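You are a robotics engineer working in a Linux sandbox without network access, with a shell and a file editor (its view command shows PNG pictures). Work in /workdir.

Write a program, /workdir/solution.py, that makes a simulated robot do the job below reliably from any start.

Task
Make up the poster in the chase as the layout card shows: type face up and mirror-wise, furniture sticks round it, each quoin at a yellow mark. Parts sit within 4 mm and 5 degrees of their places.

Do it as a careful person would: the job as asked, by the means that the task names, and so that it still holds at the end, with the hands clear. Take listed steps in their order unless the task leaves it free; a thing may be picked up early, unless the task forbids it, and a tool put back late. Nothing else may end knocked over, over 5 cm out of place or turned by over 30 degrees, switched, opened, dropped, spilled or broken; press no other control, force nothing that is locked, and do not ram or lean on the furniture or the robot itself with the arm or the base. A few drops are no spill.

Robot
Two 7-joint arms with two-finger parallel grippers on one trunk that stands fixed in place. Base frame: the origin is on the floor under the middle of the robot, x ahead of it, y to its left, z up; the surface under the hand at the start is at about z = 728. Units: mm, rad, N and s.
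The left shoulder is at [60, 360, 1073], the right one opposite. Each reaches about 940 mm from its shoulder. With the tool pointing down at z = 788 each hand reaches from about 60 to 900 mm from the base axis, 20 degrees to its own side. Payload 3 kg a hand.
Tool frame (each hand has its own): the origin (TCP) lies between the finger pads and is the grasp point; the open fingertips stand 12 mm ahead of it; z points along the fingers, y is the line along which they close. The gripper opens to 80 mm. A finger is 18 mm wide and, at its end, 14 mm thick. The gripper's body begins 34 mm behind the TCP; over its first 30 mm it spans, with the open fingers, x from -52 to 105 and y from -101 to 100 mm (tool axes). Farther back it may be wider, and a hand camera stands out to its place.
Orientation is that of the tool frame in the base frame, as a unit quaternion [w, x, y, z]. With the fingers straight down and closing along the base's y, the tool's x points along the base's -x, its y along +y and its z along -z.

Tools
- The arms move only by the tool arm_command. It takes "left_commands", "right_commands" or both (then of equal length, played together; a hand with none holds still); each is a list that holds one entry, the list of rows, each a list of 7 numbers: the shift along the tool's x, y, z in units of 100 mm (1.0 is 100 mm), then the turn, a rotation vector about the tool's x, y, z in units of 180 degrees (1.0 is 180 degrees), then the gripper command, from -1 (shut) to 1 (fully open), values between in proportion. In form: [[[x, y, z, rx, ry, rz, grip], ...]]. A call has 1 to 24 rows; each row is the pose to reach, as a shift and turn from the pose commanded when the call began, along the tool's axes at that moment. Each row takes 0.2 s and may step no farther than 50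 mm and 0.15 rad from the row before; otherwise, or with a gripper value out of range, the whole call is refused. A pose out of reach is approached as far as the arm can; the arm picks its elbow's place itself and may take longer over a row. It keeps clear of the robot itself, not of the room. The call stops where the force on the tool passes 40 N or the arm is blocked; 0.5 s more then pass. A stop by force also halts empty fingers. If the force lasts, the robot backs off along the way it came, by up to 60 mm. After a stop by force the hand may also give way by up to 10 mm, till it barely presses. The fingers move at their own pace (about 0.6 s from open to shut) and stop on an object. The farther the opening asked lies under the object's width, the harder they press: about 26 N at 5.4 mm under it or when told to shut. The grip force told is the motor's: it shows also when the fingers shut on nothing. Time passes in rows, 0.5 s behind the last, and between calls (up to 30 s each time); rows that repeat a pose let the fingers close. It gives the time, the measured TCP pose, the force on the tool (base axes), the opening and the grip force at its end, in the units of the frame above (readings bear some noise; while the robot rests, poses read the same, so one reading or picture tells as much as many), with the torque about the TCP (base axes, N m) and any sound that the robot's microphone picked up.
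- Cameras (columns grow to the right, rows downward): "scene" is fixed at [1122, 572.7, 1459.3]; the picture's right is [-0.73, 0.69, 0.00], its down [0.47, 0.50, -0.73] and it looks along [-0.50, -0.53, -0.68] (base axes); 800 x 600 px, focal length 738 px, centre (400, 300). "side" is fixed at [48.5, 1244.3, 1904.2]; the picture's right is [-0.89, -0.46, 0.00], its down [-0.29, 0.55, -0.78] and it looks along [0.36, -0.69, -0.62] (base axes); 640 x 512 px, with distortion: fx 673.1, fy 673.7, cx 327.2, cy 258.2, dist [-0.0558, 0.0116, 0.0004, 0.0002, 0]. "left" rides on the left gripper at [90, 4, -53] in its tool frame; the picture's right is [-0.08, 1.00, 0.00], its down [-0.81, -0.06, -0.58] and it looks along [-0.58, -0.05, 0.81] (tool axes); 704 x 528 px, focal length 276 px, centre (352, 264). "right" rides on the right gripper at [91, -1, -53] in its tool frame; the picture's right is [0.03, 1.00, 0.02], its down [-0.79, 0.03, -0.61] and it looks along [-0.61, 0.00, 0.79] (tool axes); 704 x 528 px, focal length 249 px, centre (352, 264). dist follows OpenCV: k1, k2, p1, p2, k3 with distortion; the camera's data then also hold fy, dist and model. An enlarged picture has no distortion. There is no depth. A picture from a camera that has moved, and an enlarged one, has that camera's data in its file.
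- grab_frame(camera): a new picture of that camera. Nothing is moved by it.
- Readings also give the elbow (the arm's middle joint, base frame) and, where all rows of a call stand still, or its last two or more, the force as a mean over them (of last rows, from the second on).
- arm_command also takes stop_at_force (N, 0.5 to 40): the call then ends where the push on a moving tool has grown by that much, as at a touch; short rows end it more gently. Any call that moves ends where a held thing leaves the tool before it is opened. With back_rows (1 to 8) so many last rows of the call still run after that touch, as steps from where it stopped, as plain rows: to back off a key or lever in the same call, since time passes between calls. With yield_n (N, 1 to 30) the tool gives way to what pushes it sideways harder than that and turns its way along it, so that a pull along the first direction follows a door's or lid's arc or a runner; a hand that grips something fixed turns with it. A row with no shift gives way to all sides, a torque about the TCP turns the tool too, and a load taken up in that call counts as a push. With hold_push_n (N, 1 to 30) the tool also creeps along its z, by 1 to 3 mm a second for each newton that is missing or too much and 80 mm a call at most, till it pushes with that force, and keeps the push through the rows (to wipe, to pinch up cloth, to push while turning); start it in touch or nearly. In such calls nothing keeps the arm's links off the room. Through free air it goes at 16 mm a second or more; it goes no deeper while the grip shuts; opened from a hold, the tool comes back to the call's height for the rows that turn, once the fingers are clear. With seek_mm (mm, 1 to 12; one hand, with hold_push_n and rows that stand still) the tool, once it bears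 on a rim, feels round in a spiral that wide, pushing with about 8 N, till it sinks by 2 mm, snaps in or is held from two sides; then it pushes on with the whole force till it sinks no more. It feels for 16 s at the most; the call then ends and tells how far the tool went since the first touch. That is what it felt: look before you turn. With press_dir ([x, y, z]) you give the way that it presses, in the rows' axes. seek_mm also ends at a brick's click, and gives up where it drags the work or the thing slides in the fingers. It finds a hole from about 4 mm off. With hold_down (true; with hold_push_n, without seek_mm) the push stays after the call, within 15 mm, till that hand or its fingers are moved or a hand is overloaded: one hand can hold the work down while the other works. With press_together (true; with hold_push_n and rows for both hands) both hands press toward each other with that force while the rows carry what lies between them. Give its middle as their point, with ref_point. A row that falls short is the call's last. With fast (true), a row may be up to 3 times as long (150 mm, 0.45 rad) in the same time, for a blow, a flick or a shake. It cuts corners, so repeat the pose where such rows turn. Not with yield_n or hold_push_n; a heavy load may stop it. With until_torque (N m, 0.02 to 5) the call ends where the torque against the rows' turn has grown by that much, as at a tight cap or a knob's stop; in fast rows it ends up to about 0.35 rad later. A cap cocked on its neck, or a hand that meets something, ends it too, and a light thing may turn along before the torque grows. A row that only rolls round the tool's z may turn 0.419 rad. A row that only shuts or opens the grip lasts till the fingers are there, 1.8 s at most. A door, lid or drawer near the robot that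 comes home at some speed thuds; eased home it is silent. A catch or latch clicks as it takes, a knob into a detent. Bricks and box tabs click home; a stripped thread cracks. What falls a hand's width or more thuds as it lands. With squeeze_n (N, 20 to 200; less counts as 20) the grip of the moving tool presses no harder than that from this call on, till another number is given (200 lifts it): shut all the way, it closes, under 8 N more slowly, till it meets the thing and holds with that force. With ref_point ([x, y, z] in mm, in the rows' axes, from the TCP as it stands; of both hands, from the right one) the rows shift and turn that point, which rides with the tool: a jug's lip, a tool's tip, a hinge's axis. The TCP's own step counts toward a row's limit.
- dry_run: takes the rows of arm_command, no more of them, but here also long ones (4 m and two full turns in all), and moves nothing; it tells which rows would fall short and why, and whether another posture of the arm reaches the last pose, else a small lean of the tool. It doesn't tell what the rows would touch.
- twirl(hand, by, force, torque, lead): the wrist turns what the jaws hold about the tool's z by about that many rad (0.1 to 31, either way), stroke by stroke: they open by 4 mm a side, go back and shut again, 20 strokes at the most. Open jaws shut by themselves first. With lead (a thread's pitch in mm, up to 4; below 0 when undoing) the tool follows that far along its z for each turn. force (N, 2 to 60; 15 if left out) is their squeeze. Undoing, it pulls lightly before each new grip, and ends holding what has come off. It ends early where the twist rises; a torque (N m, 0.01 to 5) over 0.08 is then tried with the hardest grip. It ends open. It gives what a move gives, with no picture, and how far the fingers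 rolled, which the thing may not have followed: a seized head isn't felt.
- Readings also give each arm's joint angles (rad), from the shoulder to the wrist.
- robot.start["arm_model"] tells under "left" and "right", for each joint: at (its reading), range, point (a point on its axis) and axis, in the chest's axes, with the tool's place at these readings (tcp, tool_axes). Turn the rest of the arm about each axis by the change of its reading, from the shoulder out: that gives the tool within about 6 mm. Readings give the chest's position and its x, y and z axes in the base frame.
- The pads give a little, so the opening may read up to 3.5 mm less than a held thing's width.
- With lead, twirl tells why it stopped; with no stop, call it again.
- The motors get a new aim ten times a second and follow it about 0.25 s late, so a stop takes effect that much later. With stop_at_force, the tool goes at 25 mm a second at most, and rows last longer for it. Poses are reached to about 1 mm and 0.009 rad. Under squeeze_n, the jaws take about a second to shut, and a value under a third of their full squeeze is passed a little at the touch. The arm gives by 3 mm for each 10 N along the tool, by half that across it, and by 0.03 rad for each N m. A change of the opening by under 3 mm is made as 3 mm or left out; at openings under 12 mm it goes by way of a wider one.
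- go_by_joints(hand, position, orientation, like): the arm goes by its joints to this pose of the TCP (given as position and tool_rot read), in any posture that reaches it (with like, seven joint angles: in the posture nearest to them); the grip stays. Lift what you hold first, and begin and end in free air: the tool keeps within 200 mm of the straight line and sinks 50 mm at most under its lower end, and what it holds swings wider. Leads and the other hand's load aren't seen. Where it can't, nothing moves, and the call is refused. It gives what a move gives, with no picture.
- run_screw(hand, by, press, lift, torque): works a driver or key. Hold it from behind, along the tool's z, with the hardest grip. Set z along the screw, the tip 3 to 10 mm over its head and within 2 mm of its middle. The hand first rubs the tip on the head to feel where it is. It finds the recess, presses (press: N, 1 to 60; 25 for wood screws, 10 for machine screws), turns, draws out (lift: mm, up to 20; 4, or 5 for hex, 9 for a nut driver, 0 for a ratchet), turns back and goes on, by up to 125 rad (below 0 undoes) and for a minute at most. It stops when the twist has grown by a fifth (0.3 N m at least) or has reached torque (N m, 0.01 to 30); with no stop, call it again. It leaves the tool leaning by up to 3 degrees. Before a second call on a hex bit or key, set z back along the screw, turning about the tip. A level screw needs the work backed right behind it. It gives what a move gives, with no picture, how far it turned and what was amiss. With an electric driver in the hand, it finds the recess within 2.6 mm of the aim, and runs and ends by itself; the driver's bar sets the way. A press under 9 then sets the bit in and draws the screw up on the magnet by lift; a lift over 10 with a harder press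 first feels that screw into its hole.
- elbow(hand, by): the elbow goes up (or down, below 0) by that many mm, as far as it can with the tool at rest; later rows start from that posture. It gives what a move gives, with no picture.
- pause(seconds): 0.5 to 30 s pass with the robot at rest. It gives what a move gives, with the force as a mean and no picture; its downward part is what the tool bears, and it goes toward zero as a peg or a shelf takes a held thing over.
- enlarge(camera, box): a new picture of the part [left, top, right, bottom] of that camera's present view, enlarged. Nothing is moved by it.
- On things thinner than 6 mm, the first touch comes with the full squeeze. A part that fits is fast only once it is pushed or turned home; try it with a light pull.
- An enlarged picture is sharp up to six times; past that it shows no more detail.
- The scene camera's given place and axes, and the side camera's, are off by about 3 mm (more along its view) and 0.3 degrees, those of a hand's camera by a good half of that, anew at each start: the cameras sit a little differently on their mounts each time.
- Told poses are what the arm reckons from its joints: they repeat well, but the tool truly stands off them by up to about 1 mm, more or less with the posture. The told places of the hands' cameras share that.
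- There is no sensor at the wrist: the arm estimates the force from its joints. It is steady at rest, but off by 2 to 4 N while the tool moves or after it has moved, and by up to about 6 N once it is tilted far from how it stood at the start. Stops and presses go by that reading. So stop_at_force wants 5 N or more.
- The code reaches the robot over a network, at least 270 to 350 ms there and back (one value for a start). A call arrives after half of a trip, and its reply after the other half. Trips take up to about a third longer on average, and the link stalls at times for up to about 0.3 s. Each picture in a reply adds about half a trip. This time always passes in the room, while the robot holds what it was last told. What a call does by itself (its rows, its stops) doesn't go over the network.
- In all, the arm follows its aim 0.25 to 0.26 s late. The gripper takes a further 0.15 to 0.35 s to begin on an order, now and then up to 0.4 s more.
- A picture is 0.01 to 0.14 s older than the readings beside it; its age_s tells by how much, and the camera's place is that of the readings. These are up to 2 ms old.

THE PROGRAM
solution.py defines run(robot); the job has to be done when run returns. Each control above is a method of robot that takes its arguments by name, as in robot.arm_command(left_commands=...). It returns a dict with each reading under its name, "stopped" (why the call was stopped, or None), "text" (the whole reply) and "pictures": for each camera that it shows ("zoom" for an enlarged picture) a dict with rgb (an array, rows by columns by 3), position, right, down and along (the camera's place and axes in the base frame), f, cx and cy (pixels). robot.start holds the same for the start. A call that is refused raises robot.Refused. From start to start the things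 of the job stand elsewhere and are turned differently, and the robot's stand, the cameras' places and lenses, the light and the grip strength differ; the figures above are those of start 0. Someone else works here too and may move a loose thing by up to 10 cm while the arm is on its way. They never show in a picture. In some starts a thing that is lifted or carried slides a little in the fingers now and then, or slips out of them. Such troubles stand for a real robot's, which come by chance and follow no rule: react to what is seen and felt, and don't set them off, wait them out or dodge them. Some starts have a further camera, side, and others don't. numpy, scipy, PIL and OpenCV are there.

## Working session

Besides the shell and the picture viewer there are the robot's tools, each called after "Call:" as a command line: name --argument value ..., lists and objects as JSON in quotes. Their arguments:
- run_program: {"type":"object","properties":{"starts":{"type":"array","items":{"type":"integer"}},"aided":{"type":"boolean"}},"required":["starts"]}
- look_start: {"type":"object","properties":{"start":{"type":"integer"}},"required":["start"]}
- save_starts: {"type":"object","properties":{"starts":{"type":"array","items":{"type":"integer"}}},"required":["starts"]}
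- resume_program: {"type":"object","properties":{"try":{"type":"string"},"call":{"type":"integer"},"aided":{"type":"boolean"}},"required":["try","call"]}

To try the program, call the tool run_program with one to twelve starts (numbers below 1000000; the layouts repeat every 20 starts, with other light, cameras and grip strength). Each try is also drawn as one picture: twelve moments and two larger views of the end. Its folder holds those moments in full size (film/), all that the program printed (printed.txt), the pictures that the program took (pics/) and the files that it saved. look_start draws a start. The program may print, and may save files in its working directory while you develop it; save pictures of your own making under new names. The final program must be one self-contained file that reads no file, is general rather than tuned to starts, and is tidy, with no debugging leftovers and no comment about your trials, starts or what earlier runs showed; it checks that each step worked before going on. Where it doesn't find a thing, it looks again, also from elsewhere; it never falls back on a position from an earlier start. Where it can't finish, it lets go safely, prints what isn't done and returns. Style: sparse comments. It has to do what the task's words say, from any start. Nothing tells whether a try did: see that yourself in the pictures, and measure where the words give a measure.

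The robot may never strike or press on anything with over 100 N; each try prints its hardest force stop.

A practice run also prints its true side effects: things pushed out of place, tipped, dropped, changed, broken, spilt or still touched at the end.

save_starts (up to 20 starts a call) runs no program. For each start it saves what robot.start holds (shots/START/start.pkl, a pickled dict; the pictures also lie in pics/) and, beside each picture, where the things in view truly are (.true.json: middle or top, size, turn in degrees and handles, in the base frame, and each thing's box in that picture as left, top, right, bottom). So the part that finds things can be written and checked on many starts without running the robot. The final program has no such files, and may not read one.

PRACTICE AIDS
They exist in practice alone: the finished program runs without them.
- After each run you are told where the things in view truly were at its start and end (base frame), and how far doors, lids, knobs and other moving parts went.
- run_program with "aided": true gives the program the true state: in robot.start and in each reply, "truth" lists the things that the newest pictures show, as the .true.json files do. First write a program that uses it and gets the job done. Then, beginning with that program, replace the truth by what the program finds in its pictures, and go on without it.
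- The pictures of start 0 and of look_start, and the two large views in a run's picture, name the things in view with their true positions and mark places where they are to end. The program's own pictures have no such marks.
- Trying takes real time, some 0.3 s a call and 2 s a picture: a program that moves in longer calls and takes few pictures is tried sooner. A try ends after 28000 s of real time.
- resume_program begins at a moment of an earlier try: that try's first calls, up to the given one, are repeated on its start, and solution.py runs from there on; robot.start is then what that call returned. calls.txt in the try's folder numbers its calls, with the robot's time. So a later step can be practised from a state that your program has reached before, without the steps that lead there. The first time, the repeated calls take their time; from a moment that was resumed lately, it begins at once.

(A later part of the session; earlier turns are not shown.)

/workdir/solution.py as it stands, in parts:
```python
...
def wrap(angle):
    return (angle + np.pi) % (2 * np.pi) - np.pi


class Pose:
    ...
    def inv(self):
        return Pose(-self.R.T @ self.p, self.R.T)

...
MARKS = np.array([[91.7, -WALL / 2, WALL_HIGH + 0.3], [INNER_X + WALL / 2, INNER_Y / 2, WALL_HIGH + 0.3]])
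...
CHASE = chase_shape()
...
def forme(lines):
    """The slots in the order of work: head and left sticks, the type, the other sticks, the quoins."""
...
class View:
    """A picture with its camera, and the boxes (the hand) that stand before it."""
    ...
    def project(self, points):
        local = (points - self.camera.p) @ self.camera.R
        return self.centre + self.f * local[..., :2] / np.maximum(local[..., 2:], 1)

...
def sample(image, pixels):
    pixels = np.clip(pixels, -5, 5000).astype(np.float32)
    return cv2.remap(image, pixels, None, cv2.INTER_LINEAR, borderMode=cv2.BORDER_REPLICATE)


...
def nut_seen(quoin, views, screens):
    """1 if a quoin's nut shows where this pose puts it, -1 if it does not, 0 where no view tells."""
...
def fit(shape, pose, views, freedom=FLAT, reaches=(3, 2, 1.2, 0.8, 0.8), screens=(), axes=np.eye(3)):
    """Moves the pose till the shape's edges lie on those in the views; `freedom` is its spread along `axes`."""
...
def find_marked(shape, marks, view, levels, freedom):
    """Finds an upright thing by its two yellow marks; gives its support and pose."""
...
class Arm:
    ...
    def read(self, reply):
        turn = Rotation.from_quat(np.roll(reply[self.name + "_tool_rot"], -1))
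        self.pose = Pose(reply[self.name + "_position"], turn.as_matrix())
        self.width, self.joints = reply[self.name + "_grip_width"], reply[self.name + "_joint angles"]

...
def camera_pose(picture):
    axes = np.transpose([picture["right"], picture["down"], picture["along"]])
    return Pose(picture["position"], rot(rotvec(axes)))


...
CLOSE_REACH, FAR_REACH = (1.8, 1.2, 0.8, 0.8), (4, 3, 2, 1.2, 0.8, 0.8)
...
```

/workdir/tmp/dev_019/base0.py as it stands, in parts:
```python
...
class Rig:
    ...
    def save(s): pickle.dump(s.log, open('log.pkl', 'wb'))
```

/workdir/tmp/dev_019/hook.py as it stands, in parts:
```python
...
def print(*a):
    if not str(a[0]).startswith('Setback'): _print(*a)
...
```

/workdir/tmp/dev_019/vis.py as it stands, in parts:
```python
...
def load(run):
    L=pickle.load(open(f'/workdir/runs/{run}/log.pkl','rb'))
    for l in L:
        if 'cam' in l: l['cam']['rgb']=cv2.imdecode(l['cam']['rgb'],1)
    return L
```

Call:
run_program --starts '[100,101,102,103,104,105,106,107,108,109,110,111]'

```text
start 100: the program ran to its end; ended at 853 s after 385 calls; force stops 0; side effects: none; picture: runs/028_start100/film.png
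truly, at the start (base frame, mm): wide furniture stick middle [829.0, -285.0, 735.0], turned -96.0 degrees; wide furniture stick middle [682.0, -183.0, 735.0], turned -89.0 degrees; poster letter t middle [615.0, 318.0, 738.0], turned -101.0 degrees; poster letter n middle [615.0, 209.0, 738.0], turned -94.0 degrees; poster letter i middle [502.0, -62.0, 738.0], turned 21.0 degrees; poster letter r middle [556.0, 260.0, 738.0], turned -157.0 degrees; poster letter p middle [539.0, 318.0, 738.0], turned -78.0 degrees; star ornament middle [530.0, 396.0, 738.0], turned 92.0 degrees; poster letter e middle [611.0, 382.0, 738.0], turned 76.0 degrees; poster letter l middle [700.0, 202.0, 738.0], turned -54.0 degrees; poster letter a middle [718.0, 279.0, 738.0], turned 94.0 degrees; poster letter s middle [496.0, 217.0, 738.0], turned 13.0 degrees; thick brass rule middle [632.0, -180.0, 738.0], turned 100.0 degrees; narrow furniture stick middle [669.0, -313.0, 735.0], turned -152.0 degrees; narrow furniture stick middle [574.0, -202.0, 735.0], turned -86.0 degrees; poster quoin middle [714.0, 400.0, 735.0], turned -10.0 degrees
truly, at the end (base frame, mm): wide furniture stick middle [722.0, 48.0, 741.0], turned 94.0 degrees; wide furniture stick middle [657.0, 124.0, 741.0], turned -176.0 degrees; poster letter t middle [687.0, 101.0, 744.0], turned -86.0 degrees; poster letter n middle [689.0, 70.0, 744.0], turned -86.0 degrees; poster letter i middle [691.0, 46.0, 744.0], turned 94.0 degrees; poster letter r middle [692.0, 22.0, 744.0], turned -86.0 degrees; poster letter p middle [694.0, -8.0, 744.0], turned -86.0 degrees; star ornament middle [639.0, 100.0, 744.0], turned -86.0 degrees; poster letter e middle [641.0, 75.0, 744.0], turned -86.0 degrees; poster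 letter l middle [643.0, 48.0, 744.0], turned -86.0 degrees; poster letter a middle [645.0, 19.0, 744.0], turned -86.0 degrees; poster letter s middle [647.0, -12.0, 744.0], turned -86.0 degrees; thick brass rule middle [667.0, 44.0, 744.0], turned -86.0 degrees; narrow furniture stick middle [666.0, -32.0, 741.0], turned -176.0 degrees; narrow furniture stick middle [615.0, 41.0, 741.0], turned -86.0 degrees; poster quoin middle [669.0, -47.0, 741.0], turned -175.0 degrees
Setback: the star has moved
The forme is made up.

start 101: the program ran to its end; ended at 872 s after 385 calls; force stops 0; side effects: none; picture: runs/028_start101/film.png
truly, at the start (base frame, mm): wide furniture stick middle [678.0, -263.0, 744.0], turned 153.0 degrees; wide furniture stick middle [667.0, -180.0, 744.0], turned 159.0 degrees; poster letter t middle [516.0, 246.0, 748.0], turned 110.0 degrees; poster letter n middle [663.0, 184.0, 748.0], turned -152.0 degrees; poster letter i middle [676.0, 247.0, 748.0], turned 28.0 degrees; poster letter r middle [440.0, -164.0, 748.0], turned -110.0 degrees; poster letter p middle [427.0, 311.0, 748.0], turned 74.0 degrees; star ornament middle [627.0, 251.0, 748.0], turned 7.0 degrees; poster letter e middle [501.0, 175.0, 748.0], turned 69.0 degrees; poster letter l middle [425.0, 181.0, 748.0], turned 82.0 degrees; poster letter a middle [561.0, 167.0, 748.0], turned 3.0 degrees; poster letter s middle [500.0, 313.0, 748.0], turned -20.0 degrees; thick brass rule middle [576.0, -265.0, 748.0], turned -85.0 degrees; narrow furniture stick middle [521.0, -291.0, 744.0], turned -91.0 degrees; narrow furniture stick middle [473.0, -231.0, 744.0], turned -104.0 degrees; poster quoin middle [582.0, 359.0, 745.0], turned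 -12.0 degrees
truly, at the end (base frame, mm): wide furniture stick middle [579.0, 82.0, 750.0], turned -2.0 degrees; wide furniture stick middle [635.0, 0.0, 750.0], turned -92.0 degrees; poster letter t middle [606.0, 56.0, 754.0], turned -92.0 degrees; poster letter n middle [605.0, 25.0, 754.0], turned -92.0 degrees; poster letter i middle [604.0, 1.0, 754.0], turned 88.0 degrees; poster letter r middle [603.0, -23.0, 754.0], turned -92.0 degrees; poster letter p middle [601.0, -53.0, 754.0], turned -92.0 degrees; star ornament middle [558.0, 61.0, 754.0], turned -92.0 degrees; poster letter e middle [557.0, 35.0, 754.0], turned -92.0 degrees; poster letter l middle [556.0, 9.0, 754.0], turned -92.0 degrees; poster letter a middle [555.0, -21.0, 754.0], turned -93.0 degrees; poster letter s middle [553.0, -52.0, 754.0], turned -93.0 degrees; thick brass rule middle [580.0, 2.0, 754.0], turned -92.0 degrees; narrow furniture stick middle [571.0, -73.0, 750.0], turned -3.0 degrees; narrow furniture stick middle [528.0, 5.0, 750.0], turned -93.0 degrees; poster quoin middle [571.0, -88.0, 751.0], turned -2.0 degrees
The forme is made up.

start 102: the program ran to its end; ended at 946 s after 421 calls; force stops 0; side effects: none; picture: runs/028_start102/film.png
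truly, at the start (base frame, mm): wide furniture stick middle [520.0, -302.0, 740.0], turned -94.0 degrees; wide furniture stick middle [605.0, -319.0, 740.0], turned -131.0 degrees; poster letter t middle [775.0, -133.0, 743.0], turned -63.0 degrees; poster letter n middle [481.0, 4.0, 743.0], turned 47.0 degrees; poster letter i middle [474.0, 108.0, 743.0], turned -71.0 degrees; poster letter r middle [704.0, 173.0, 743.0], turned 106.0 degrees; poster letter p middle [598.0, 271.0, 743.0], turned 172.0 degrees; star ornament middle [680.0, 61.0, 743.0], turned 160.0 degrees; poster letter e middle [595.0, 58.0, 743.0], turned -108.0 degrees; poster letter l middle [786.0, -59.0, 743.0], turned -43.0 degrees; poster letter a middle [556.0, 122.0, 743.0], turned 96.0 degrees; poster letter s middle [694.0, 235.0, 743.0], turned -94.0 degrees; thick brass rule middle [695.0, -321.0, 743.0], turned 88.0 degrees; narrow furniture stick middle [802.0, -283.0, 740.0], turned -128.0 degrees; narrow furniture stick middle [606.0, -461.0, 740.0], turned -1.0 degrees; poster quoin middle [488.0, -103.0, 740.0], turned 99.0 degrees
truly, at the end (base frame, mm): wide furniture stick middle [630.0, -13.0, 746.0], turned -178.0 degrees; wide furniture stick middle [693.0, -90.0, 746.0], turned -88.0 degrees; poster letter t middle [659.0, -37.0, 749.0], turned -88.0 degrees; poster letter n middle [660.0, -68.0, 749.0], turned -88.0 degrees; poster letter i middle [661.0, -92.0, 749.0], turned -88.0 degrees; poster letter r middle [662.0, -116.0, 749.0], turned -88.0 degrees; poster letter p middle [663.0, -146.0, 749.0], turned -88.0 degrees; star ornament middle [611.0, -36.0, 749.0], turned -88.0 degrees; poster letter e middle [612.0, -61.0, 749.0], turned -88.0 degrees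; poster letter l middle [613.0, -88.0, 749.0], turned -88.0 degrees; poster letter a middle [614.0, -117.0, 749.0], turned -88.0 degrees; poster letter s middle [615.0, -148.0, 749.0], turned -88.0 degrees; thick brass rule middle [637.0, -92.0, 749.0], turned 92.0 degrees; narrow furniture stick middle [634.0, -169.0, 746.0], turned -178.0 degrees; narrow furniture stick middle [586.0, -94.0, 746.0], turned 92.0 degrees; poster quoin middle [636.0, -185.0, 746.0], turned -178.0 degrees
Setback: the N has moved
Setback: stopped in row 3 (right hand): the held thing left the tool; the commanded pose is now the measured one
The forme is made up.

start 103: the program ran to its end; ended at 859 s after 389 calls; force stops 0; side effects: none; picture: runs/028_start103/film.png
truly, at the start (base frame, mm): wide furniture stick middle [682.0, -274.0, 730.0], turned -79.0 degrees; wide furniture stick middle [633.0, -344.0, 730.0], turned -96.0 degrees; poster letter t middle [534.0, 92.0, 734.0], turned 92.0 degrees; poster letter n middle [406.0, 201.0, 734.0], turned 156.0 degrees; poster letter i middle [654.0, 179.0, 734.0], turned -111.0 degrees; poster letter r middle [513.0, 205.0, 734.0], turned -33.0 degrees; poster letter p middle [433.0, 11.0, 734.0], turned -16.0 degrees; star ornament middle [560.0, 294.0, 734.0], turned 108.0 degrees; poster letter e middle [518.0, 347.0, 734.0], turned -67.0 degrees; poster letter l middle [419.0, 310.0, 734.0], turned 102.0 degrees; poster letter a middle [643.0, 104.0, 734.0], turned 52.0 degrees; poster letter s middle [424.0, -146.0, 734.0], turned -122.0 degrees; thick brass rule middle [591.0, -280.0, 734.0], turned -119.0 degrees; narrow furniture stick middle [748.0, -375.0, 730.0], turned -97.0 degrees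; narrow furniture stick middle [461.0, -320.0, 730.0], turned -96.0 degrees; poster quoin middle [425.0, 113.0, 730.0], turned -33.0 degrees
truly, at the end (base frame, mm): wide furniture stick middle [629.0, -65.0, 736.0], turned -90.0 degrees; wide furniture stick middle [569.0, 17.0, 736.0], turned 0.0 degrees; poster letter t middle [598.0, -9.0, 740.0], turned -90.0 degrees; poster letter n middle [598.0, -40.0, 740.0], turned -90.0 degrees; poster letter i middle [597.0, -64.0, 740.0], turned 90.0 degrees; poster letter r middle [597.0, -88.0, 740.0], turned -90.0 degrees; poster letter p middle [597.0, -118.0, 740.0], turned -90.0 degrees; star ornament middle [550.0, -6.0, 740.0], turned -90.0 degrees; poster letter e middle [550.0, -31.0, 740.0], turned -90.0 degrees; poster letter l middle [549.0, -58.0, 740.0], turned -90.0 degrees; poster letter a middle [549.0, -87.0, 740.0], turned -90.0 degrees; poster letter s middle [549.0, -118.0, 740.0], turned -91.0 degrees; thick brass rule middle [573.0, -64.0, 740.0], turned -90.0 degrees; narrow furniture stick middle [567.0, -140.0, 736.0], turned 179.0 degrees; narrow furniture stick middle [522.0, -63.0, 736.0], turned 90.0 degrees; poster quoin middle [568.0, -155.0, 736.0], turned 0.0 degrees
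The forme is made up.

start 104: the program ran to its end; ended at 908 s after 403 calls; force stops 0; side effects: none; picture: runs/028_start104/film.png
truly, at the start (base frame, mm): wide furniture stick middle [756.0, -233.0, 746.0], turned -92.0 degrees; wide furniture stick middle [556.0, -285.0, 746.0], turned 105.0 degrees; poster letter t middle [796.0, 24.0, 750.0], turned -163.0 degrees; poster letter n middle [566.0, 307.0, 750.0], turned 95.0 degrees; poster letter i middle [579.0, 200.0, 750.0], turned -125.0 degrees; poster letter r middle [671.0, 239.0, 750.0], turned 126.0 degrees; poster letter p middle [502.0, 424.0, 750.0], turned -71.0 degrees; star ornament middle [462.0, 281.0, 750.0], turned -99.0 degrees; poster letter e middle [484.0, 202.0, 750.0], turned -147.0 degrees; poster letter l middle [467.0, -276.0, 750.0], turned 78.0 degrees; poster letter a middle [774.0, 272.0, 750.0], turned 150.0 degrees; poster letter s middle [500.0, -193.0, 750.0], turned 177.0 degrees; thick brass rule middle [697.0, -360.0, 750.0], turned 19.0 degrees; narrow furniture stick middle [606.0, -244.0, 746.0], turned -97.0 degrees; narrow furniture stick middle [686.0, -193.0, 746.0], turned -100.0 degrees; poster quoin middle [671.0, 415.0, 747.0], turned -90.0 degrees
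truly, at the end (base frame, mm): wide furniture stick middle [639.0, 49.0, 752.0], turned 111.0 degrees; wide furniture stick middle [555.0, 103.0, 752.0], turned -159.0 degrees; poster letter t middle [590.0, 89.0, 756.0], turned -69.0 degrees; poster letter n middle [601.0, 60.0, 756.0], turned -69.0 degrees; poster letter i middle [609.0, 37.0, 756.0], turned -69.0 degrees; poster letter r middle [618.0, 16.0, 756.0], turned -69.0 degrees; poster letter p middle [628.0, -13.0, 756.0], turned -69.0 degrees; star ornament middle [544.0, 75.0, 756.0], turned -69.0 degrees; poster letter e middle [553.0, 51.0, 756.0], turned -69.0 degrees; poster letter l middle [562.0, 26.0, 756.0], turned -69.0 degrees; poster letter a middle [573.0, -1.0, 756.0], turned -69.0 degrees; poster letter s middle [584.0, -30.0, 756.0], turned -69.0 degrees; thick brass rule middle [587.0, 29.0, 756.0], turned 111.0 degrees; narrow furniture stick middle [538.0, 11.0, 752.0], turned -69.0 degrees; narrow furniture stick middle [608.0, -44.0, 752.0], turned -159.0 degrees; poster quoin middle [524.0, 5.0, 753.0], turned -70.0 degrees
Setback: the T has moved
The forme is made up.

start 105: the program ran to its end; ended at 960 s after 431 calls; force stops 0; side effects: none; picture: runs/028_start105/film.png
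truly, at the start (base frame, mm): wide furniture stick middle [612.0, -258.0, 738.0], turned 110.0 degrees; wide furniture stick middle [563.0, -309.0, 738.0], turned 91.0 degrees; poster letter t middle [640.0, 208.0, 742.0], turned 76.0 degrees; poster letter n middle [783.0, 262.0, 742.0], turned -41.0 degrees; poster letter i middle [521.0, 266.0, 742.0], turned 86.0 degrees; poster letter r middle [602.0, 288.0, 742.0], turned 32.0 degrees; poster letter p middle [750.0, 178.0, 742.0], turned -2.0 degrees; star ornament middle [442.0, -241.0, 742.0], turned 20.0 degrees; poster letter e middle [519.0, 422.0, 742.0], turned -126.0 degrees; poster letter l middle [438.0, 326.0, 742.0], turned 114.0 degrees; poster letter a middle [452.0, -164.0, 742.0], turned 66.0 degrees; poster letter s middle [436.0, 234.0, 742.0], turned -92.0 degrees; thick brass rule middle [770.0, 1.0, 742.0], turned -62.0 degrees; narrow furniture stick middle [755.0, -164.0, 738.0], turned 90.0 degrees; narrow furniture stick middle [691.0, -256.0, 738.0], turned 82.0 degrees; poster quoin middle [488.0, 358.0, 739.0], turned 159.0 degrees
truly, at the end (base frame, mm): wide furniture stick middle [658.0, -5.0, 744.0], turned -76.0 degrees; wide furniture stick middle [580.0, 58.0, 744.0], turned -166.0 degrees; poster letter t middle [614.0, 41.0, 748.0], turned -76.0 degrees; poster letter n middle [621.0, 11.0, 748.0], turned -76.0 degrees; poster letter i middle [627.0, -13.0, 748.0], turned -76.0 degrees; poster letter r middle [633.0, -36.0, 748.0], turned -76.0 degrees; poster letter p middle [640.0, -66.0, 748.0], turned -76.0 degrees; star ornament middle [567.0, 31.0, 748.0], turned -76.0 degrees; poster letter e middle [573.0, 7.0, 748.0], turned -76.0 degrees; poster letter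 l middle [579.0, -19.0, 748.0], turned -76.0 degrees; poster letter a middle [586.0, -48.0, 748.0], turned -76.0 degrees; poster letter s middle [594.0, -78.0, 748.0], turned -76.0 degrees; thick brass rule middle [604.0, -19.0, 748.0], turned -76.0 degrees; narrow furniture stick middle [617.0, -94.0, 744.0], turned 14.0 degrees; narrow furniture stick middle [554.0, -31.0, 744.0], turned 104.0 degrees; poster quoin middle [540.0, -35.0, 745.0], turned -76.0 degrees
Setback: the sort S is not seen in its place
Setback: the foot stick is not seen in its place
Setback: stopped in row 4 (right hand): the held thing left the tool; the commanded pose is now the measured one
The forme is made up.

start 106: the program ran to its end; ended at 875 s after 402 calls; force stops 0; side effects: none; picture: runs/028_start106/film.png
truly, at the start (base frame, mm): wide furniture stick middle [701.0, -196.0, 728.0], turned -80.0 degrees; wide furniture stick middle [591.0, -245.0, 728.0], turned -88.0 degrees; poster letter t middle [559.0, 223.0, 732.0], turned -60.0 degrees; poster letter n middle [541.0, 423.0, 732.0], turned 96.0 degrees; poster letter i middle [776.0, 260.0, 732.0], turned -94.0 degrees; poster letter r middle [850.0, 292.0, 732.0], turned -162.0 degrees; poster letter p middle [680.0, 324.0, 732.0], turned 87.0 degrees; star ornament middle [635.0, 427.0, 732.0], turned -146.0 degrees; poster letter e middle [630.0, 203.0, 732.0], turned 0.0 degrees; poster letter l middle [432.0, 197.0, 732.0], turned -13.0 degrees; poster letter a middle [690.0, 229.0, 732.0], turned -132.0 degrees; poster letter s middle [406.0, -218.0, 732.0], turned -34.0 degrees; thick brass rule middle [496.0, -179.0, 732.0], turned 92.0 degrees; narrow furniture stick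 middle [551.0, -193.0, 728.0], turned -98.0 degrees; narrow furniture stick middle [633.0, -168.0, 728.0], turned 101.0 degrees; poster quoin middle [387.0, -49.0, 729.0], turned -136.0 degrees
truly, at the end (base frame, mm): wide furniture stick middle [650.0, 36.0, 734.0], turned -94.0 degrees; wide furniture stick middle [597.0, 121.0, 734.0], turned -4.0 degrees; poster letter t middle [623.0, 94.0, 738.0], turned -94.0 degrees; poster letter n middle [621.0, 63.0, 738.0], turned -94.0 degrees; poster letter i middle [619.0, 39.0, 738.0], turned 86.0 degrees; poster letter r middle [617.0, 15.0, 738.0], turned -94.0 degrees; poster letter p middle [615.0, -15.0, 738.0], turned -94.0 degrees; star ornament middle [575.0, 100.0, 738.0], turned -94.0 degrees; poster letter e middle [574.0, 74.0, 738.0], turned -94.0 degrees; poster letter l middle [572.0, 48.0, 738.0], turned -94.0 degrees; poster letter a middle [569.0, 19.0, 738.0], turned -94.0 degrees; poster letter s middle [567.0, -12.0, 738.0], turned -94.0 degrees; thick brass rule middle [595.0, 41.0, 738.0], turned -94.0 degrees; narrow furniture stick middle [544.0, 44.0, 734.0], turned -94.0 degrees; narrow furniture stick middle [584.0, -35.0, 734.0], turned 175.0 degrees; poster quoin middle [584.0, -50.0, 735.0], turned -5.0 degrees
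Setback: the wide has moved
Setback: the foot stick is not seen in its place
The forme is made up.

start 107: the program ran to its end; ended at 835 s after 374 calls; force stops 0; side effects: none; picture: runs/028_start107/film.png
truly, at the start (base frame, mm): wide furniture stick middle [789.0, -347.0, 742.0], turned -105.0 degrees; wide furniture stick middle [633.0, -261.0, 742.0], turned 93.0 degrees; poster letter t middle [517.0, -424.0, 746.0], turned 138.0 degrees; poster letter n middle [647.0, 159.0, 746.0], turned 138.0 degrees; poster letter i middle [453.0, 260.0, 746.0], turned -43.0 degrees; poster letter r middle [428.0, -97.0, 746.0], turned 67.0 degrees; poster letter p middle [542.0, 382.0, 746.0], turned -84.0 degrees; star ornament middle [575.0, 292.0, 746.0], turned 158.0 degrees; poster letter e middle [572.0, 179.0, 746.0], turned 135.0 degrees; poster letter l middle [441.0, 68.0, 746.0], turned 112.0 degrees; poster letter a middle [708.0, 216.0, 746.0], turned 133.0 degrees; poster letter s middle [720.0, 30.0, 746.0], turned 177.0 degrees; thick brass rule middle [544.0, -268.0, 746.0], turned -100.0 degrees; narrow furniture stick middle [584.0, -291.0, 742.0], turned -88.0 degrees; narrow furniture stick middle [505.0, -247.0, 742.0], turned -85.0 degrees; poster quoin middle [448.0, -302.0, 743.0], turned -150.0 degrees
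truly, at the end (base frame, mm): wide furniture stick middle [653.0, -10.0, 748.0], turned -84.0 degrees; wide furniture stick middle [585.0, 63.0, 748.0], turned 6.0 degrees; poster letter t middle [616.0, 41.0, 752.0], turned -84.0 degrees; poster letter n middle [619.0, 10.0, 752.0], turned -84.0 degrees; poster letter i middle [622.0, -14.0, 752.0], turned -84.0 degrees; poster letter r middle [625.0, -37.0, 752.0], turned -84.0 degrees; poster letter p middle [628.0, -68.0, 752.0], turned -84.0 degrees; star ornament middle [568.0, 38.0, 752.0], turned -84.0 degrees; poster letter e middle [571.0, 13.0, 752.0], turned -84.0 degrees; poster letter l middle [574.0, -13.0, 752.0], turned -84.0 degrees; poster letter a middle [577.0, -43.0, 752.0], turned -84.0 degrees; poster letter s middle [580.0, -73.0, 752.0], turned -84.0 degrees; thick brass rule middle [598.0, -16.0, 752.0], turned -84.0 degrees; narrow furniture stick middle [601.0, -93.0, 748.0], turned -174.0 degrees; narrow furniture stick middle [547.0, -22.0, 748.0], turned 96.0 degrees; poster quoin middle [532.0, -23.0, 749.0], turned -84.0 degrees
The forme is made up.

start 108: the program ran to its end; ended at 847 s after 397 calls; force stops 0; side effects: none; picture: runs/028_start108/film.png
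truly, at the start (base frame, mm): wide furniture stick middle [597.0, -219.0, 731.0], turned 88.0 degrees; wide furniture stick middle [667.0, -229.0, 731.0], turned -108.0 degrees; poster letter t middle [688.0, 261.0, 735.0], turned -83.0 degrees; poster letter n middle [393.0, 313.0, 735.0], turned 43.0 degrees; poster letter i middle [621.0, 371.0, 735.0], turned 140.0 degrees; poster letter r middle [548.0, 301.0, 735.0], turned -168.0 degrees; poster letter p middle [491.0, -312.0, 735.0], turned 15.0 degrees; star ornament middle [579.0, 221.0, 735.0], turned -18.0 degrees; poster letter e middle [460.0, 217.0, 735.0], turned 22.0 degrees; poster letter l middle [764.0, -40.0, 735.0], turned -157.0 degrees; poster letter a middle [484.0, 309.0, 735.0], turned -75.0 degrees; poster letter s middle [435.0, 80.0, 735.0], turned -101.0 degrees; thick brass rule middle [556.0, -119.0, 735.0], turned 11.0 degrees; narrow furniture stick middle [734.0, -233.0, 731.0], turned 89.0 degrees; narrow furniture stick middle [533.0, -239.0, 731.0], turned -86.0 degrees; poster quoin middle [420.0, -105.0, 732.0], turned 65.0 degrees
truly, at the end (base frame, mm): wide furniture stick middle [613.0, 125.0, 737.0], turned 173.0 degrees; wide furniture stick middle [663.0, 38.0, 737.0], turned -97.0 degrees; poster letter t middle [638.0, 97.0, 741.0], turned -97.0 degrees; poster letter n middle [634.0, 66.0, 741.0], turned -97.0 degrees; poster letter i middle [631.0, 42.0, 741.0], turned 83.0 degrees; poster letter r middle [628.0, 19.0, 741.0], turned -97.0 degrees; poster letter p middle [625.0, -12.0, 741.0], turned -97.0 degrees; star ornament middle [591.0, 105.0, 741.0], turned -97.0 degrees; poster letter e middle [588.0, 80.0, 741.0], turned -97.0 degrees; poster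 letter l middle [585.0, 54.0, 741.0], turned -97.0 degrees; poster letter a middle [581.0, 25.0, 741.0], turned -97.0 degrees; poster letter s middle [577.0, -6.0, 741.0], turned -97.0 degrees; thick brass rule middle [608.0, 45.0, 741.0], turned -97.0 degrees; narrow furniture stick middle [592.0, -30.0, 737.0], turned 173.0 degrees; narrow furniture stick middle [557.0, 52.0, 737.0], turned -97.0 degrees; poster quoin middle [541.0, 53.0, 738.0], turned -96.0 degrees
The forme is made up.

start 109: the program ran to its end; ended at 883 s after 407 calls; force stops 0; side effects: none; picture: runs/028_start109/film.png
truly, at the start (base frame, mm): wide furniture stick middle [749.0, -246.0, 742.0], turned 76.0 degrees; wide furniture stick middle [590.0, -221.0, 742.0], turned 102.0 degrees; poster letter t middle [428.0, 267.0, 745.0], turned 170.0 degrees; poster letter n middle [432.0, 201.0, 745.0], turned -129.0 degrees; poster letter i middle [670.0, 329.0, 745.0], turned -144.0 degrees; poster letter r middle [601.0, 167.0, 745.0], turned 69.0 degrees; poster letter p middle [408.0, 431.0, 745.0], turned 136.0 degrees; star ornament middle [532.0, 152.0, 745.0], turned -179.0 degrees; poster letter e middle [737.0, 292.0, 745.0], turned -40.0 degrees; poster letter l middle [588.0, 312.0, 745.0], turned -30.0 degrees; poster letter a middle [438.0, -176.0, 745.0], turned 54.0 degrees; poster letter s middle [476.0, -256.0, 745.0], turned -107.0 degrees; thick brass rule middle [534.0, -244.0, 745.0], turned 105.0 degrees; narrow furniture stick middle [647.0, -272.0, 742.0], turned 85.0 degrees; narrow furniture stick middle [437.0, 26.0, 742.0], turned -60.0 degrees; poster quoin middle [524.0, 348.0, 742.0], turned -37.0 degrees
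truly, at the end (base frame, mm): wide furniture stick middle [666.0, 6.0, 748.0], turned 94.0 degrees; wide furniture stick middle [602.0, 83.0, 748.0], turned 4.0 degrees; poster letter t middle [631.0, 59.0, 751.0], turned -86.0 degrees; poster letter n middle [633.0, 28.0, 751.0], turned -86.0 degrees; poster letter i middle [634.0, 4.0, 751.0], turned -86.0 degrees; poster letter r middle [636.0, -19.0, 751.0], turned -86.0 degrees; poster letter p middle [638.0, -50.0, 751.0], turned -86.0 degrees; star ornament middle [583.0, 59.0, 751.0], turned -86.0 degrees; poster letter e middle [584.0, 33.0, 751.0], turned -86.0 degrees; poster letter l middle [586.0, 7.0, 751.0], turned -86.0 degrees; poster letter a middle [588.0, -23.0, 751.0], turned -86.0 degrees; poster letter s middle [590.0, -53.0, 751.0], turned -86.0 degrees; thick brass rule middle [610.0, 3.0, 751.0], turned -86.0 degrees; narrow furniture stick middle [610.0, -73.0, 748.0], turned -176.0 degrees; narrow furniture stick middle [559.0, 0.0, 748.0], turned -86.0 degrees; poster quoin middle [544.0, -2.0, 748.0], turned 94.0 degrees
Setback: the T has moved
The forme is made up.

start 110: the program ran to its end; ended at 982 s after 440 calls; force stops 0; side effects: none; picture: runs/028_start110/film.png
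truly, at the start (base frame, mm): wide furniture stick middle [734.0, -128.0, 741.0], turned -83.0 degrees; wide furniture stick middle [650.0, -174.0, 741.0], turned -113.0 degrees; poster letter t middle [554.0, -355.0, 744.0], turned 154.0 degrees; poster letter n middle [460.0, 254.0, 744.0], turned -116.0 degrees; poster letter i middle [717.0, 268.0, 744.0], turned 51.0 degrees; poster letter r middle [563.0, 319.0, 744.0], turned 61.0 degrees; poster letter p middle [589.0, 428.0, 744.0], turned -9.0 degrees; star ornament middle [552.0, 247.0, 744.0], turned 68.0 degrees; poster letter e middle [457.0, 315.0, 744.0], turned 2.0 degrees; poster letter l middle [649.0, 202.0, 744.0], turned 65.0 degrees; poster letter a middle [466.0, 459.0, 744.0], turned -11.0 degrees; poster letter s middle [444.0, 25.0, 744.0], turned -13.0 degrees; thick brass rule middle [595.0, -188.0, 744.0], turned -94.0 degrees; narrow furniture stick middle [542.0, -232.0, 741.0], turned -90.0 degrees; narrow furniture stick middle [425.0, -199.0, 741.0], turned -92.0 degrees; poster quoin middle [417.0, -66.0, 741.0], turned -157.0 degrees
truly, at the end (base frame, mm): wide furniture stick middle [654.0, 43.0, 747.0], turned -93.0 degrees; wide furniture stick middle [600.0, 126.0, 747.0], turned 177.0 degrees; poster letter t middle [626.0, 100.0, 750.0], turned -93.0 degrees; poster letter n middle [624.0, 69.0, 750.0], turned -93.0 degrees; poster letter i middle [623.0, 44.0, 750.0], turned 87.0 degrees; poster letter r middle [621.0, 21.0, 750.0], turned -93.0 degrees; poster letter p middle [620.0, -10.0, 750.0], turned -93.0 degrees; star ornament middle [578.0, 105.0, 750.0], turned -93.0 degrees; poster letter e middle [577.0, 79.0, 750.0], turned -93.0 degrees; poster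 letter l middle [575.0, 53.0, 750.0], turned -93.0 degrees; poster letter a middle [573.0, 23.0, 750.0], turned -93.0 degrees; poster letter s middle [572.0, -8.0, 750.0], turned -93.0 degrees; thick brass rule middle [599.0, 46.0, 750.0], turned -93.0 degrees; narrow furniture stick middle [589.0, -30.0, 747.0], turned 177.0 degrees; narrow furniture stick middle [547.0, 49.0, 747.0], turned -93.0 degrees; poster quoin middle [533.0, 50.0, 747.0], turned -93.0 degrees
Setback: stopped in row 23 (left hand): the held thing left the tool; the commanded pose is now the measured one
The forme is made up.

start 111: the program ran to its end; ended at 858 s after 393 calls; force stops 0; side effects: none; picture: runs/028_start111/film.png
truly, at the start (base frame, mm): wide furniture stick middle [705.0, -180.0, 730.0], turned 83.0 degrees; wide furniture stick middle [526.0, -398.0, 730.0], turned 48.0 degrees; poster letter t middle [433.0, -249.0, 734.0], turned 166.0 degrees; poster letter n middle [627.0, 386.0, 734.0], turned 44.0 degrees; poster letter i middle [470.0, 184.0, 734.0], turned -66.0 degrees; poster letter r middle [465.0, 249.0, 734.0], turned 75.0 degrees; poster letter p middle [461.0, 414.0, 734.0], turned -92.0 degrees; star ornament middle [416.0, 344.0, 734.0], turned 108.0 degrees; poster letter e middle [627.0, 225.0, 734.0], turned 112.0 degrees; poster letter l middle [544.0, 297.0, 734.0], turned 83.0 degrees; poster letter a middle [724.0, 329.0, 734.0], turned -86.0 degrees; poster letter s middle [709.0, 117.0, 734.0], turned -108.0 degrees; thick brass rule middle [623.0, -203.0, 734.0], turned 95.0 degrees; narrow furniture stick middle [556.0, -233.0, 730.0], turned -77.0 degrees; narrow furniture stick middle [501.0, -228.0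, 730.0], turned -78.0 degrees; poster quoin middle [395.0, -87.0, 731.0], turned 75.0 degrees
truly, at the end (base frame, mm): wide furniture stick middle [609.0, 33.0, 736.0], turned 100.0 degrees; wide furniture stick middle [537.0, 102.0, 736.0], turned -170.0 degrees; poster letter t middle [569.0, 82.0, 740.0], turned -80.0 degrees; poster letter n middle [574.0, 52.0, 740.0], turned -80.0 degrees; poster letter i middle [578.0, 27.0, 740.0], turned -80.0 degrees; poster letter r middle [582.0, 4.0, 740.0], turned -80.0 degrees; poster letter p middle [587.0, -26.0, 740.0], turned -80.0 degrees; star ornament middle [521.0, 76.0, 740.0], turned -80.0 degrees; poster letter e middle [525.0, 51.0, 740.0], turned -80.0 degrees; poster letter l middle [530.0, 25.0, 740.0], turned -80.0 degrees; poster letter a middle [535.0, -4.0, 740.0], turned -80.0 degrees; poster letter s middle [540.0, -34.0, 740.0], turned -80.0 degrees; thick brass rule middle [554.0, 24.0, 740.0], turned -80.0 degrees; narrow furniture stick middle [562.0, -53.0, 736.0], turned -170.0 degrees; narrow furniture stick middle [504.0, 15.0, 736.0], turned 100.0 degrees; poster quoin middle [489.0, 13.0, 737.0], turned 100.0 degrees
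The forme is made up.
```

```bash
cd /workdir && ls runs/028_start100/film runs/028_start100 && ls runs/028_start100/pics | tail -8 && cat tmp/ev.py
```

```text
runs/028_start100:
calls.txt
film
film.png
pics
printed.txt
solution.py

runs/028_start100/film:
00_0s.png
01_24s.png
02_55s.png
03_129s.png
04_163s.png
05_209s.png
06_262s.png
07_331s.png
08_413s.png
09_572s.png
10_705s.png
11_853s.png
425_zoom.json
425_zoom.png
427_zoom.json
427_zoom.png
429_zoom.json
429_zoom.png
431_zoom.json
431_zoom.png
exec(open('dev/ds.py').read())
S=forme([['T','N','I','R','P'],['star','E','L','A','S']])
for d in sorted(glob.glob('runs/'+sys.argv[1]+'_*')):
    C,L,end=pickle.load(open(d+'/log.pkl','rb')); ch=Pose(*end['chase']); E=[]
    for t in C[-1][2]['truth']:
        p=Part(kind(t['name'])); p.pose=tpose(t)
        e=min((*p.off(ch@s.place),s.name) for s in S if s.shape is p.shape); E.append((*e,min(t['tilt'],180-t['tilt']) if p.shape.kind in('wide','narrow') else t['tilt']))
    w=max(E); ch_=[s.split()[1][:4]+':'+s.split("'")[1].split()[-1] for lv,n,s in L if s.startswith('CHORE') and s.split()[1] not in('fill','inspect')]
    print(d[5:],len(C),len(E),'worst %.1f %s, %.1f deg, tilt %d'%(w[0],w[2],57.3*max(e[1] for e in E),max(e[3] for e in E)),L[-1][2][:40],' '.join(ch_)[:200])
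```

View /workdir/runs/028_start105/film.png

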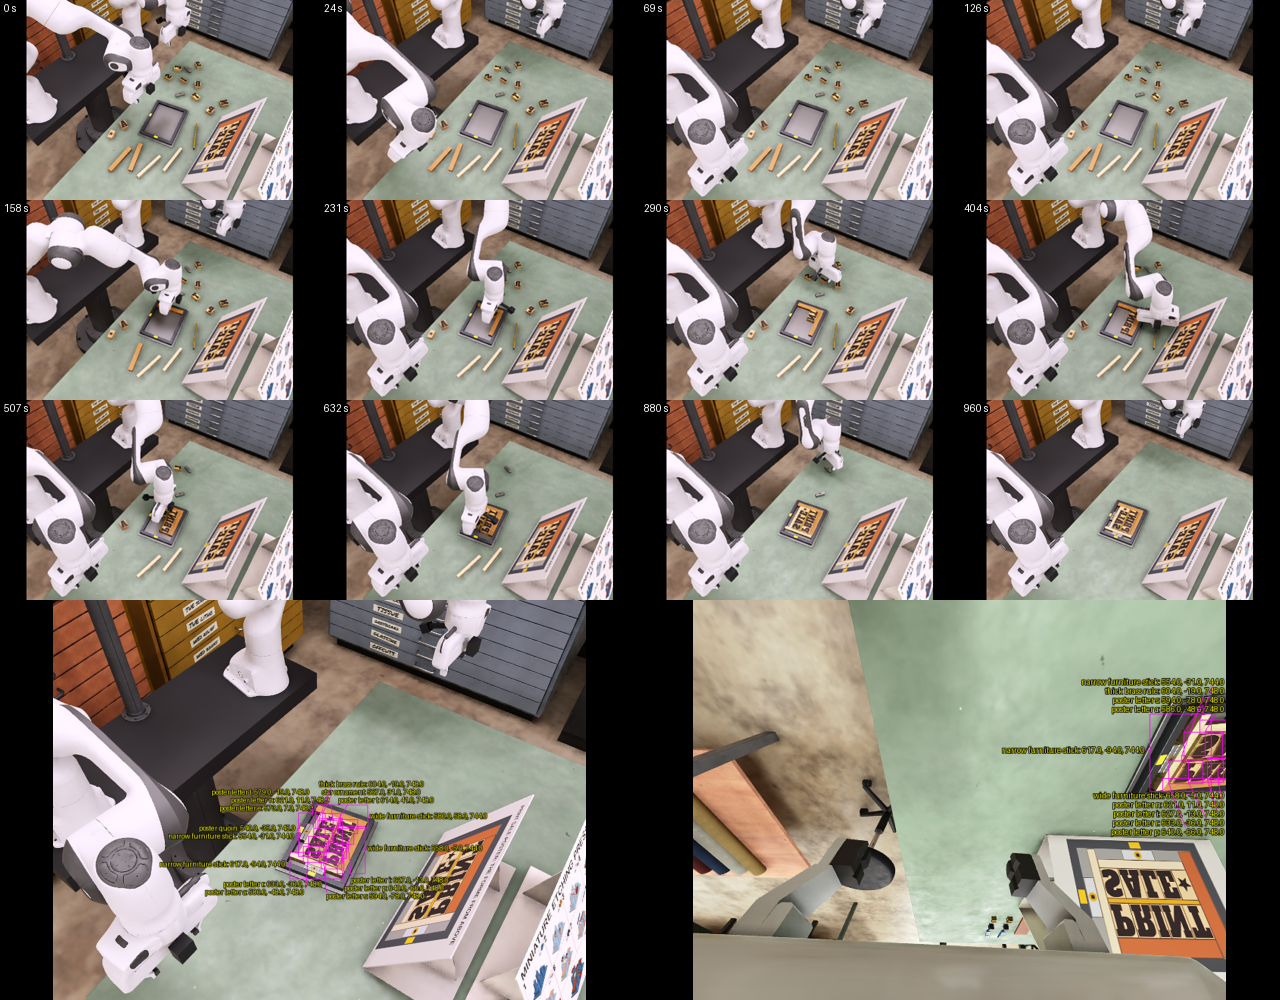

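```bash
cd /workdir && cat > tmp/fin.py <<'E'
import sys,glob,json
exec(open('solution.py').read())
from PIL import Image, ImageDraw
S=forme([['T','N','I','R','P'],['star','E','L','A','S']])
tiles=[]
for d in sorted(glob.glob('runs/'+sys.argv[1]+'_*')):
    fs=sorted(glob.glob(d+'/pics/*_zoom.png'))[-3:]
    views=[]
    for f in fs:
        j=json.load(open(f[:-4]+'.json')); rgb=np.array(Image.open(f).convert('RGB'))
        views.append(View(rgb,camera_pose(j),j['f'],[j['cx']-.5,j['cy']-.5]))
    v=views[1]
    sc,ch=find_marked(CHASE,MARKS,v,734+np.arange(-21,22,3),(20,20,10,.01,.01,.5))
    ch=fit(CHASE,ch,[v],(5,5,5,.01,.01,.05))
    out=[]
    for s in S[-2:]:
        p0=ch@s.place; p=fit(s.shape,p0,[v],(5,5,.3,.002,.002,.2),FAR_REACH)
        l=ch.inv()@p; out.append('%s d=(%.1f,%.1f) %.1fdeg nut %d'%(s.name,*(l.p-s.place.p)[:2],57.3*wrap(l.yaw-s.place.yaw),nut_seen(p,[v],[])))
    print(d[5:],'%.2f'%sc,*out,sep=' | ')
    k=1.8; xs,ys=np.meshgrid(np.arange(-22,214,1/k),np.arange(164,-22,-1/k))
    im=Image.fromarray(sample(v.rgb,v.project(ch(np.dstack([xs,ys,np.full_like(xs,16)])))))
    ImageDraw.Draw(im).text((3,2),d[9:],fill=(255,255,0)); tiles.append(im)
w,h=tiles[0].size; n=len(tiles); M=Image.new('RGB',(4*w,-(-n//4)*h))
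for i,t in enumerate(tiles): M.paste(t,(i%4*w,i//4*h))
M.save('tmp/fin_%s.png'%sys.argv[1])
E
python3 tmp/fin.py 028
```

```text
028_start100 | 0.75 | foot quoin d=(-0.1,0.6) 0.3deg nut 1 | right quoin d=(-0.3,1.5) 0.9deg nut 1
028_start101 | 0.77 | foot quoin d=(-0.1,0.7) 0.3deg nut 1 | right quoin d=(-0.4,0.0) 0.6deg nut 1
028_start102 | 0.80 | foot quoin d=(-0.2,1.0) -0.3deg nut 1 | right quoin d=(0.4,0.1) 1.7deg nut 1
028_start103 | 0.78 | foot quoin d=(-0.8,0.7) 1.2deg nut 1 | right quoin d=(-0.1,0.3) 0.5deg nut 1
028_start104 | 0.42 | foot quoin d=(0.5,-0.1) -2.7deg nut 1 | right quoin d=(0.2,-1.7) -0.5deg nut 0
028_start105 | 0.68 | foot quoin d=(0.3,0.7) -0.2deg nut 1 | right quoin d=(-1.3,0.2) 5.1deg nut 0
028_start106 | 0.77 | foot quoin d=(0.5,1.2) -0.2deg nut 1 | right quoin d=(-0.4,0.1) -0.4deg nut 1
028_start107 | 0.61 | foot quoin d=(-1.3,0.9) -0.2deg nut 1 | right quoin d=(0.4,0.5) 0.1deg nut 1
028_start108 | 0.80 | foot quoin d=(0.2,0.7) 0.9deg nut 1 | right quoin d=(-0.1,1.2) -0.5deg nut 1
028_start109 | 0.77 | foot quoin d=(-0.3,1.4) 0.2deg nut 1 | right quoin d=(-0.9,-0.3) 0.3deg nut 1
028_start110 | 0.81 | foot quoin d=(-0.6,1.1) 0.2deg nut 1 | right quoin d=(-0.1,0.3) -0.0deg nut 1
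028_start111 | 0.75 | foot quoin d=(-0.5,1.3) 0.0deg nut 1 | right quoin d=(0.1,0.7) 2.3deg nut 1
```

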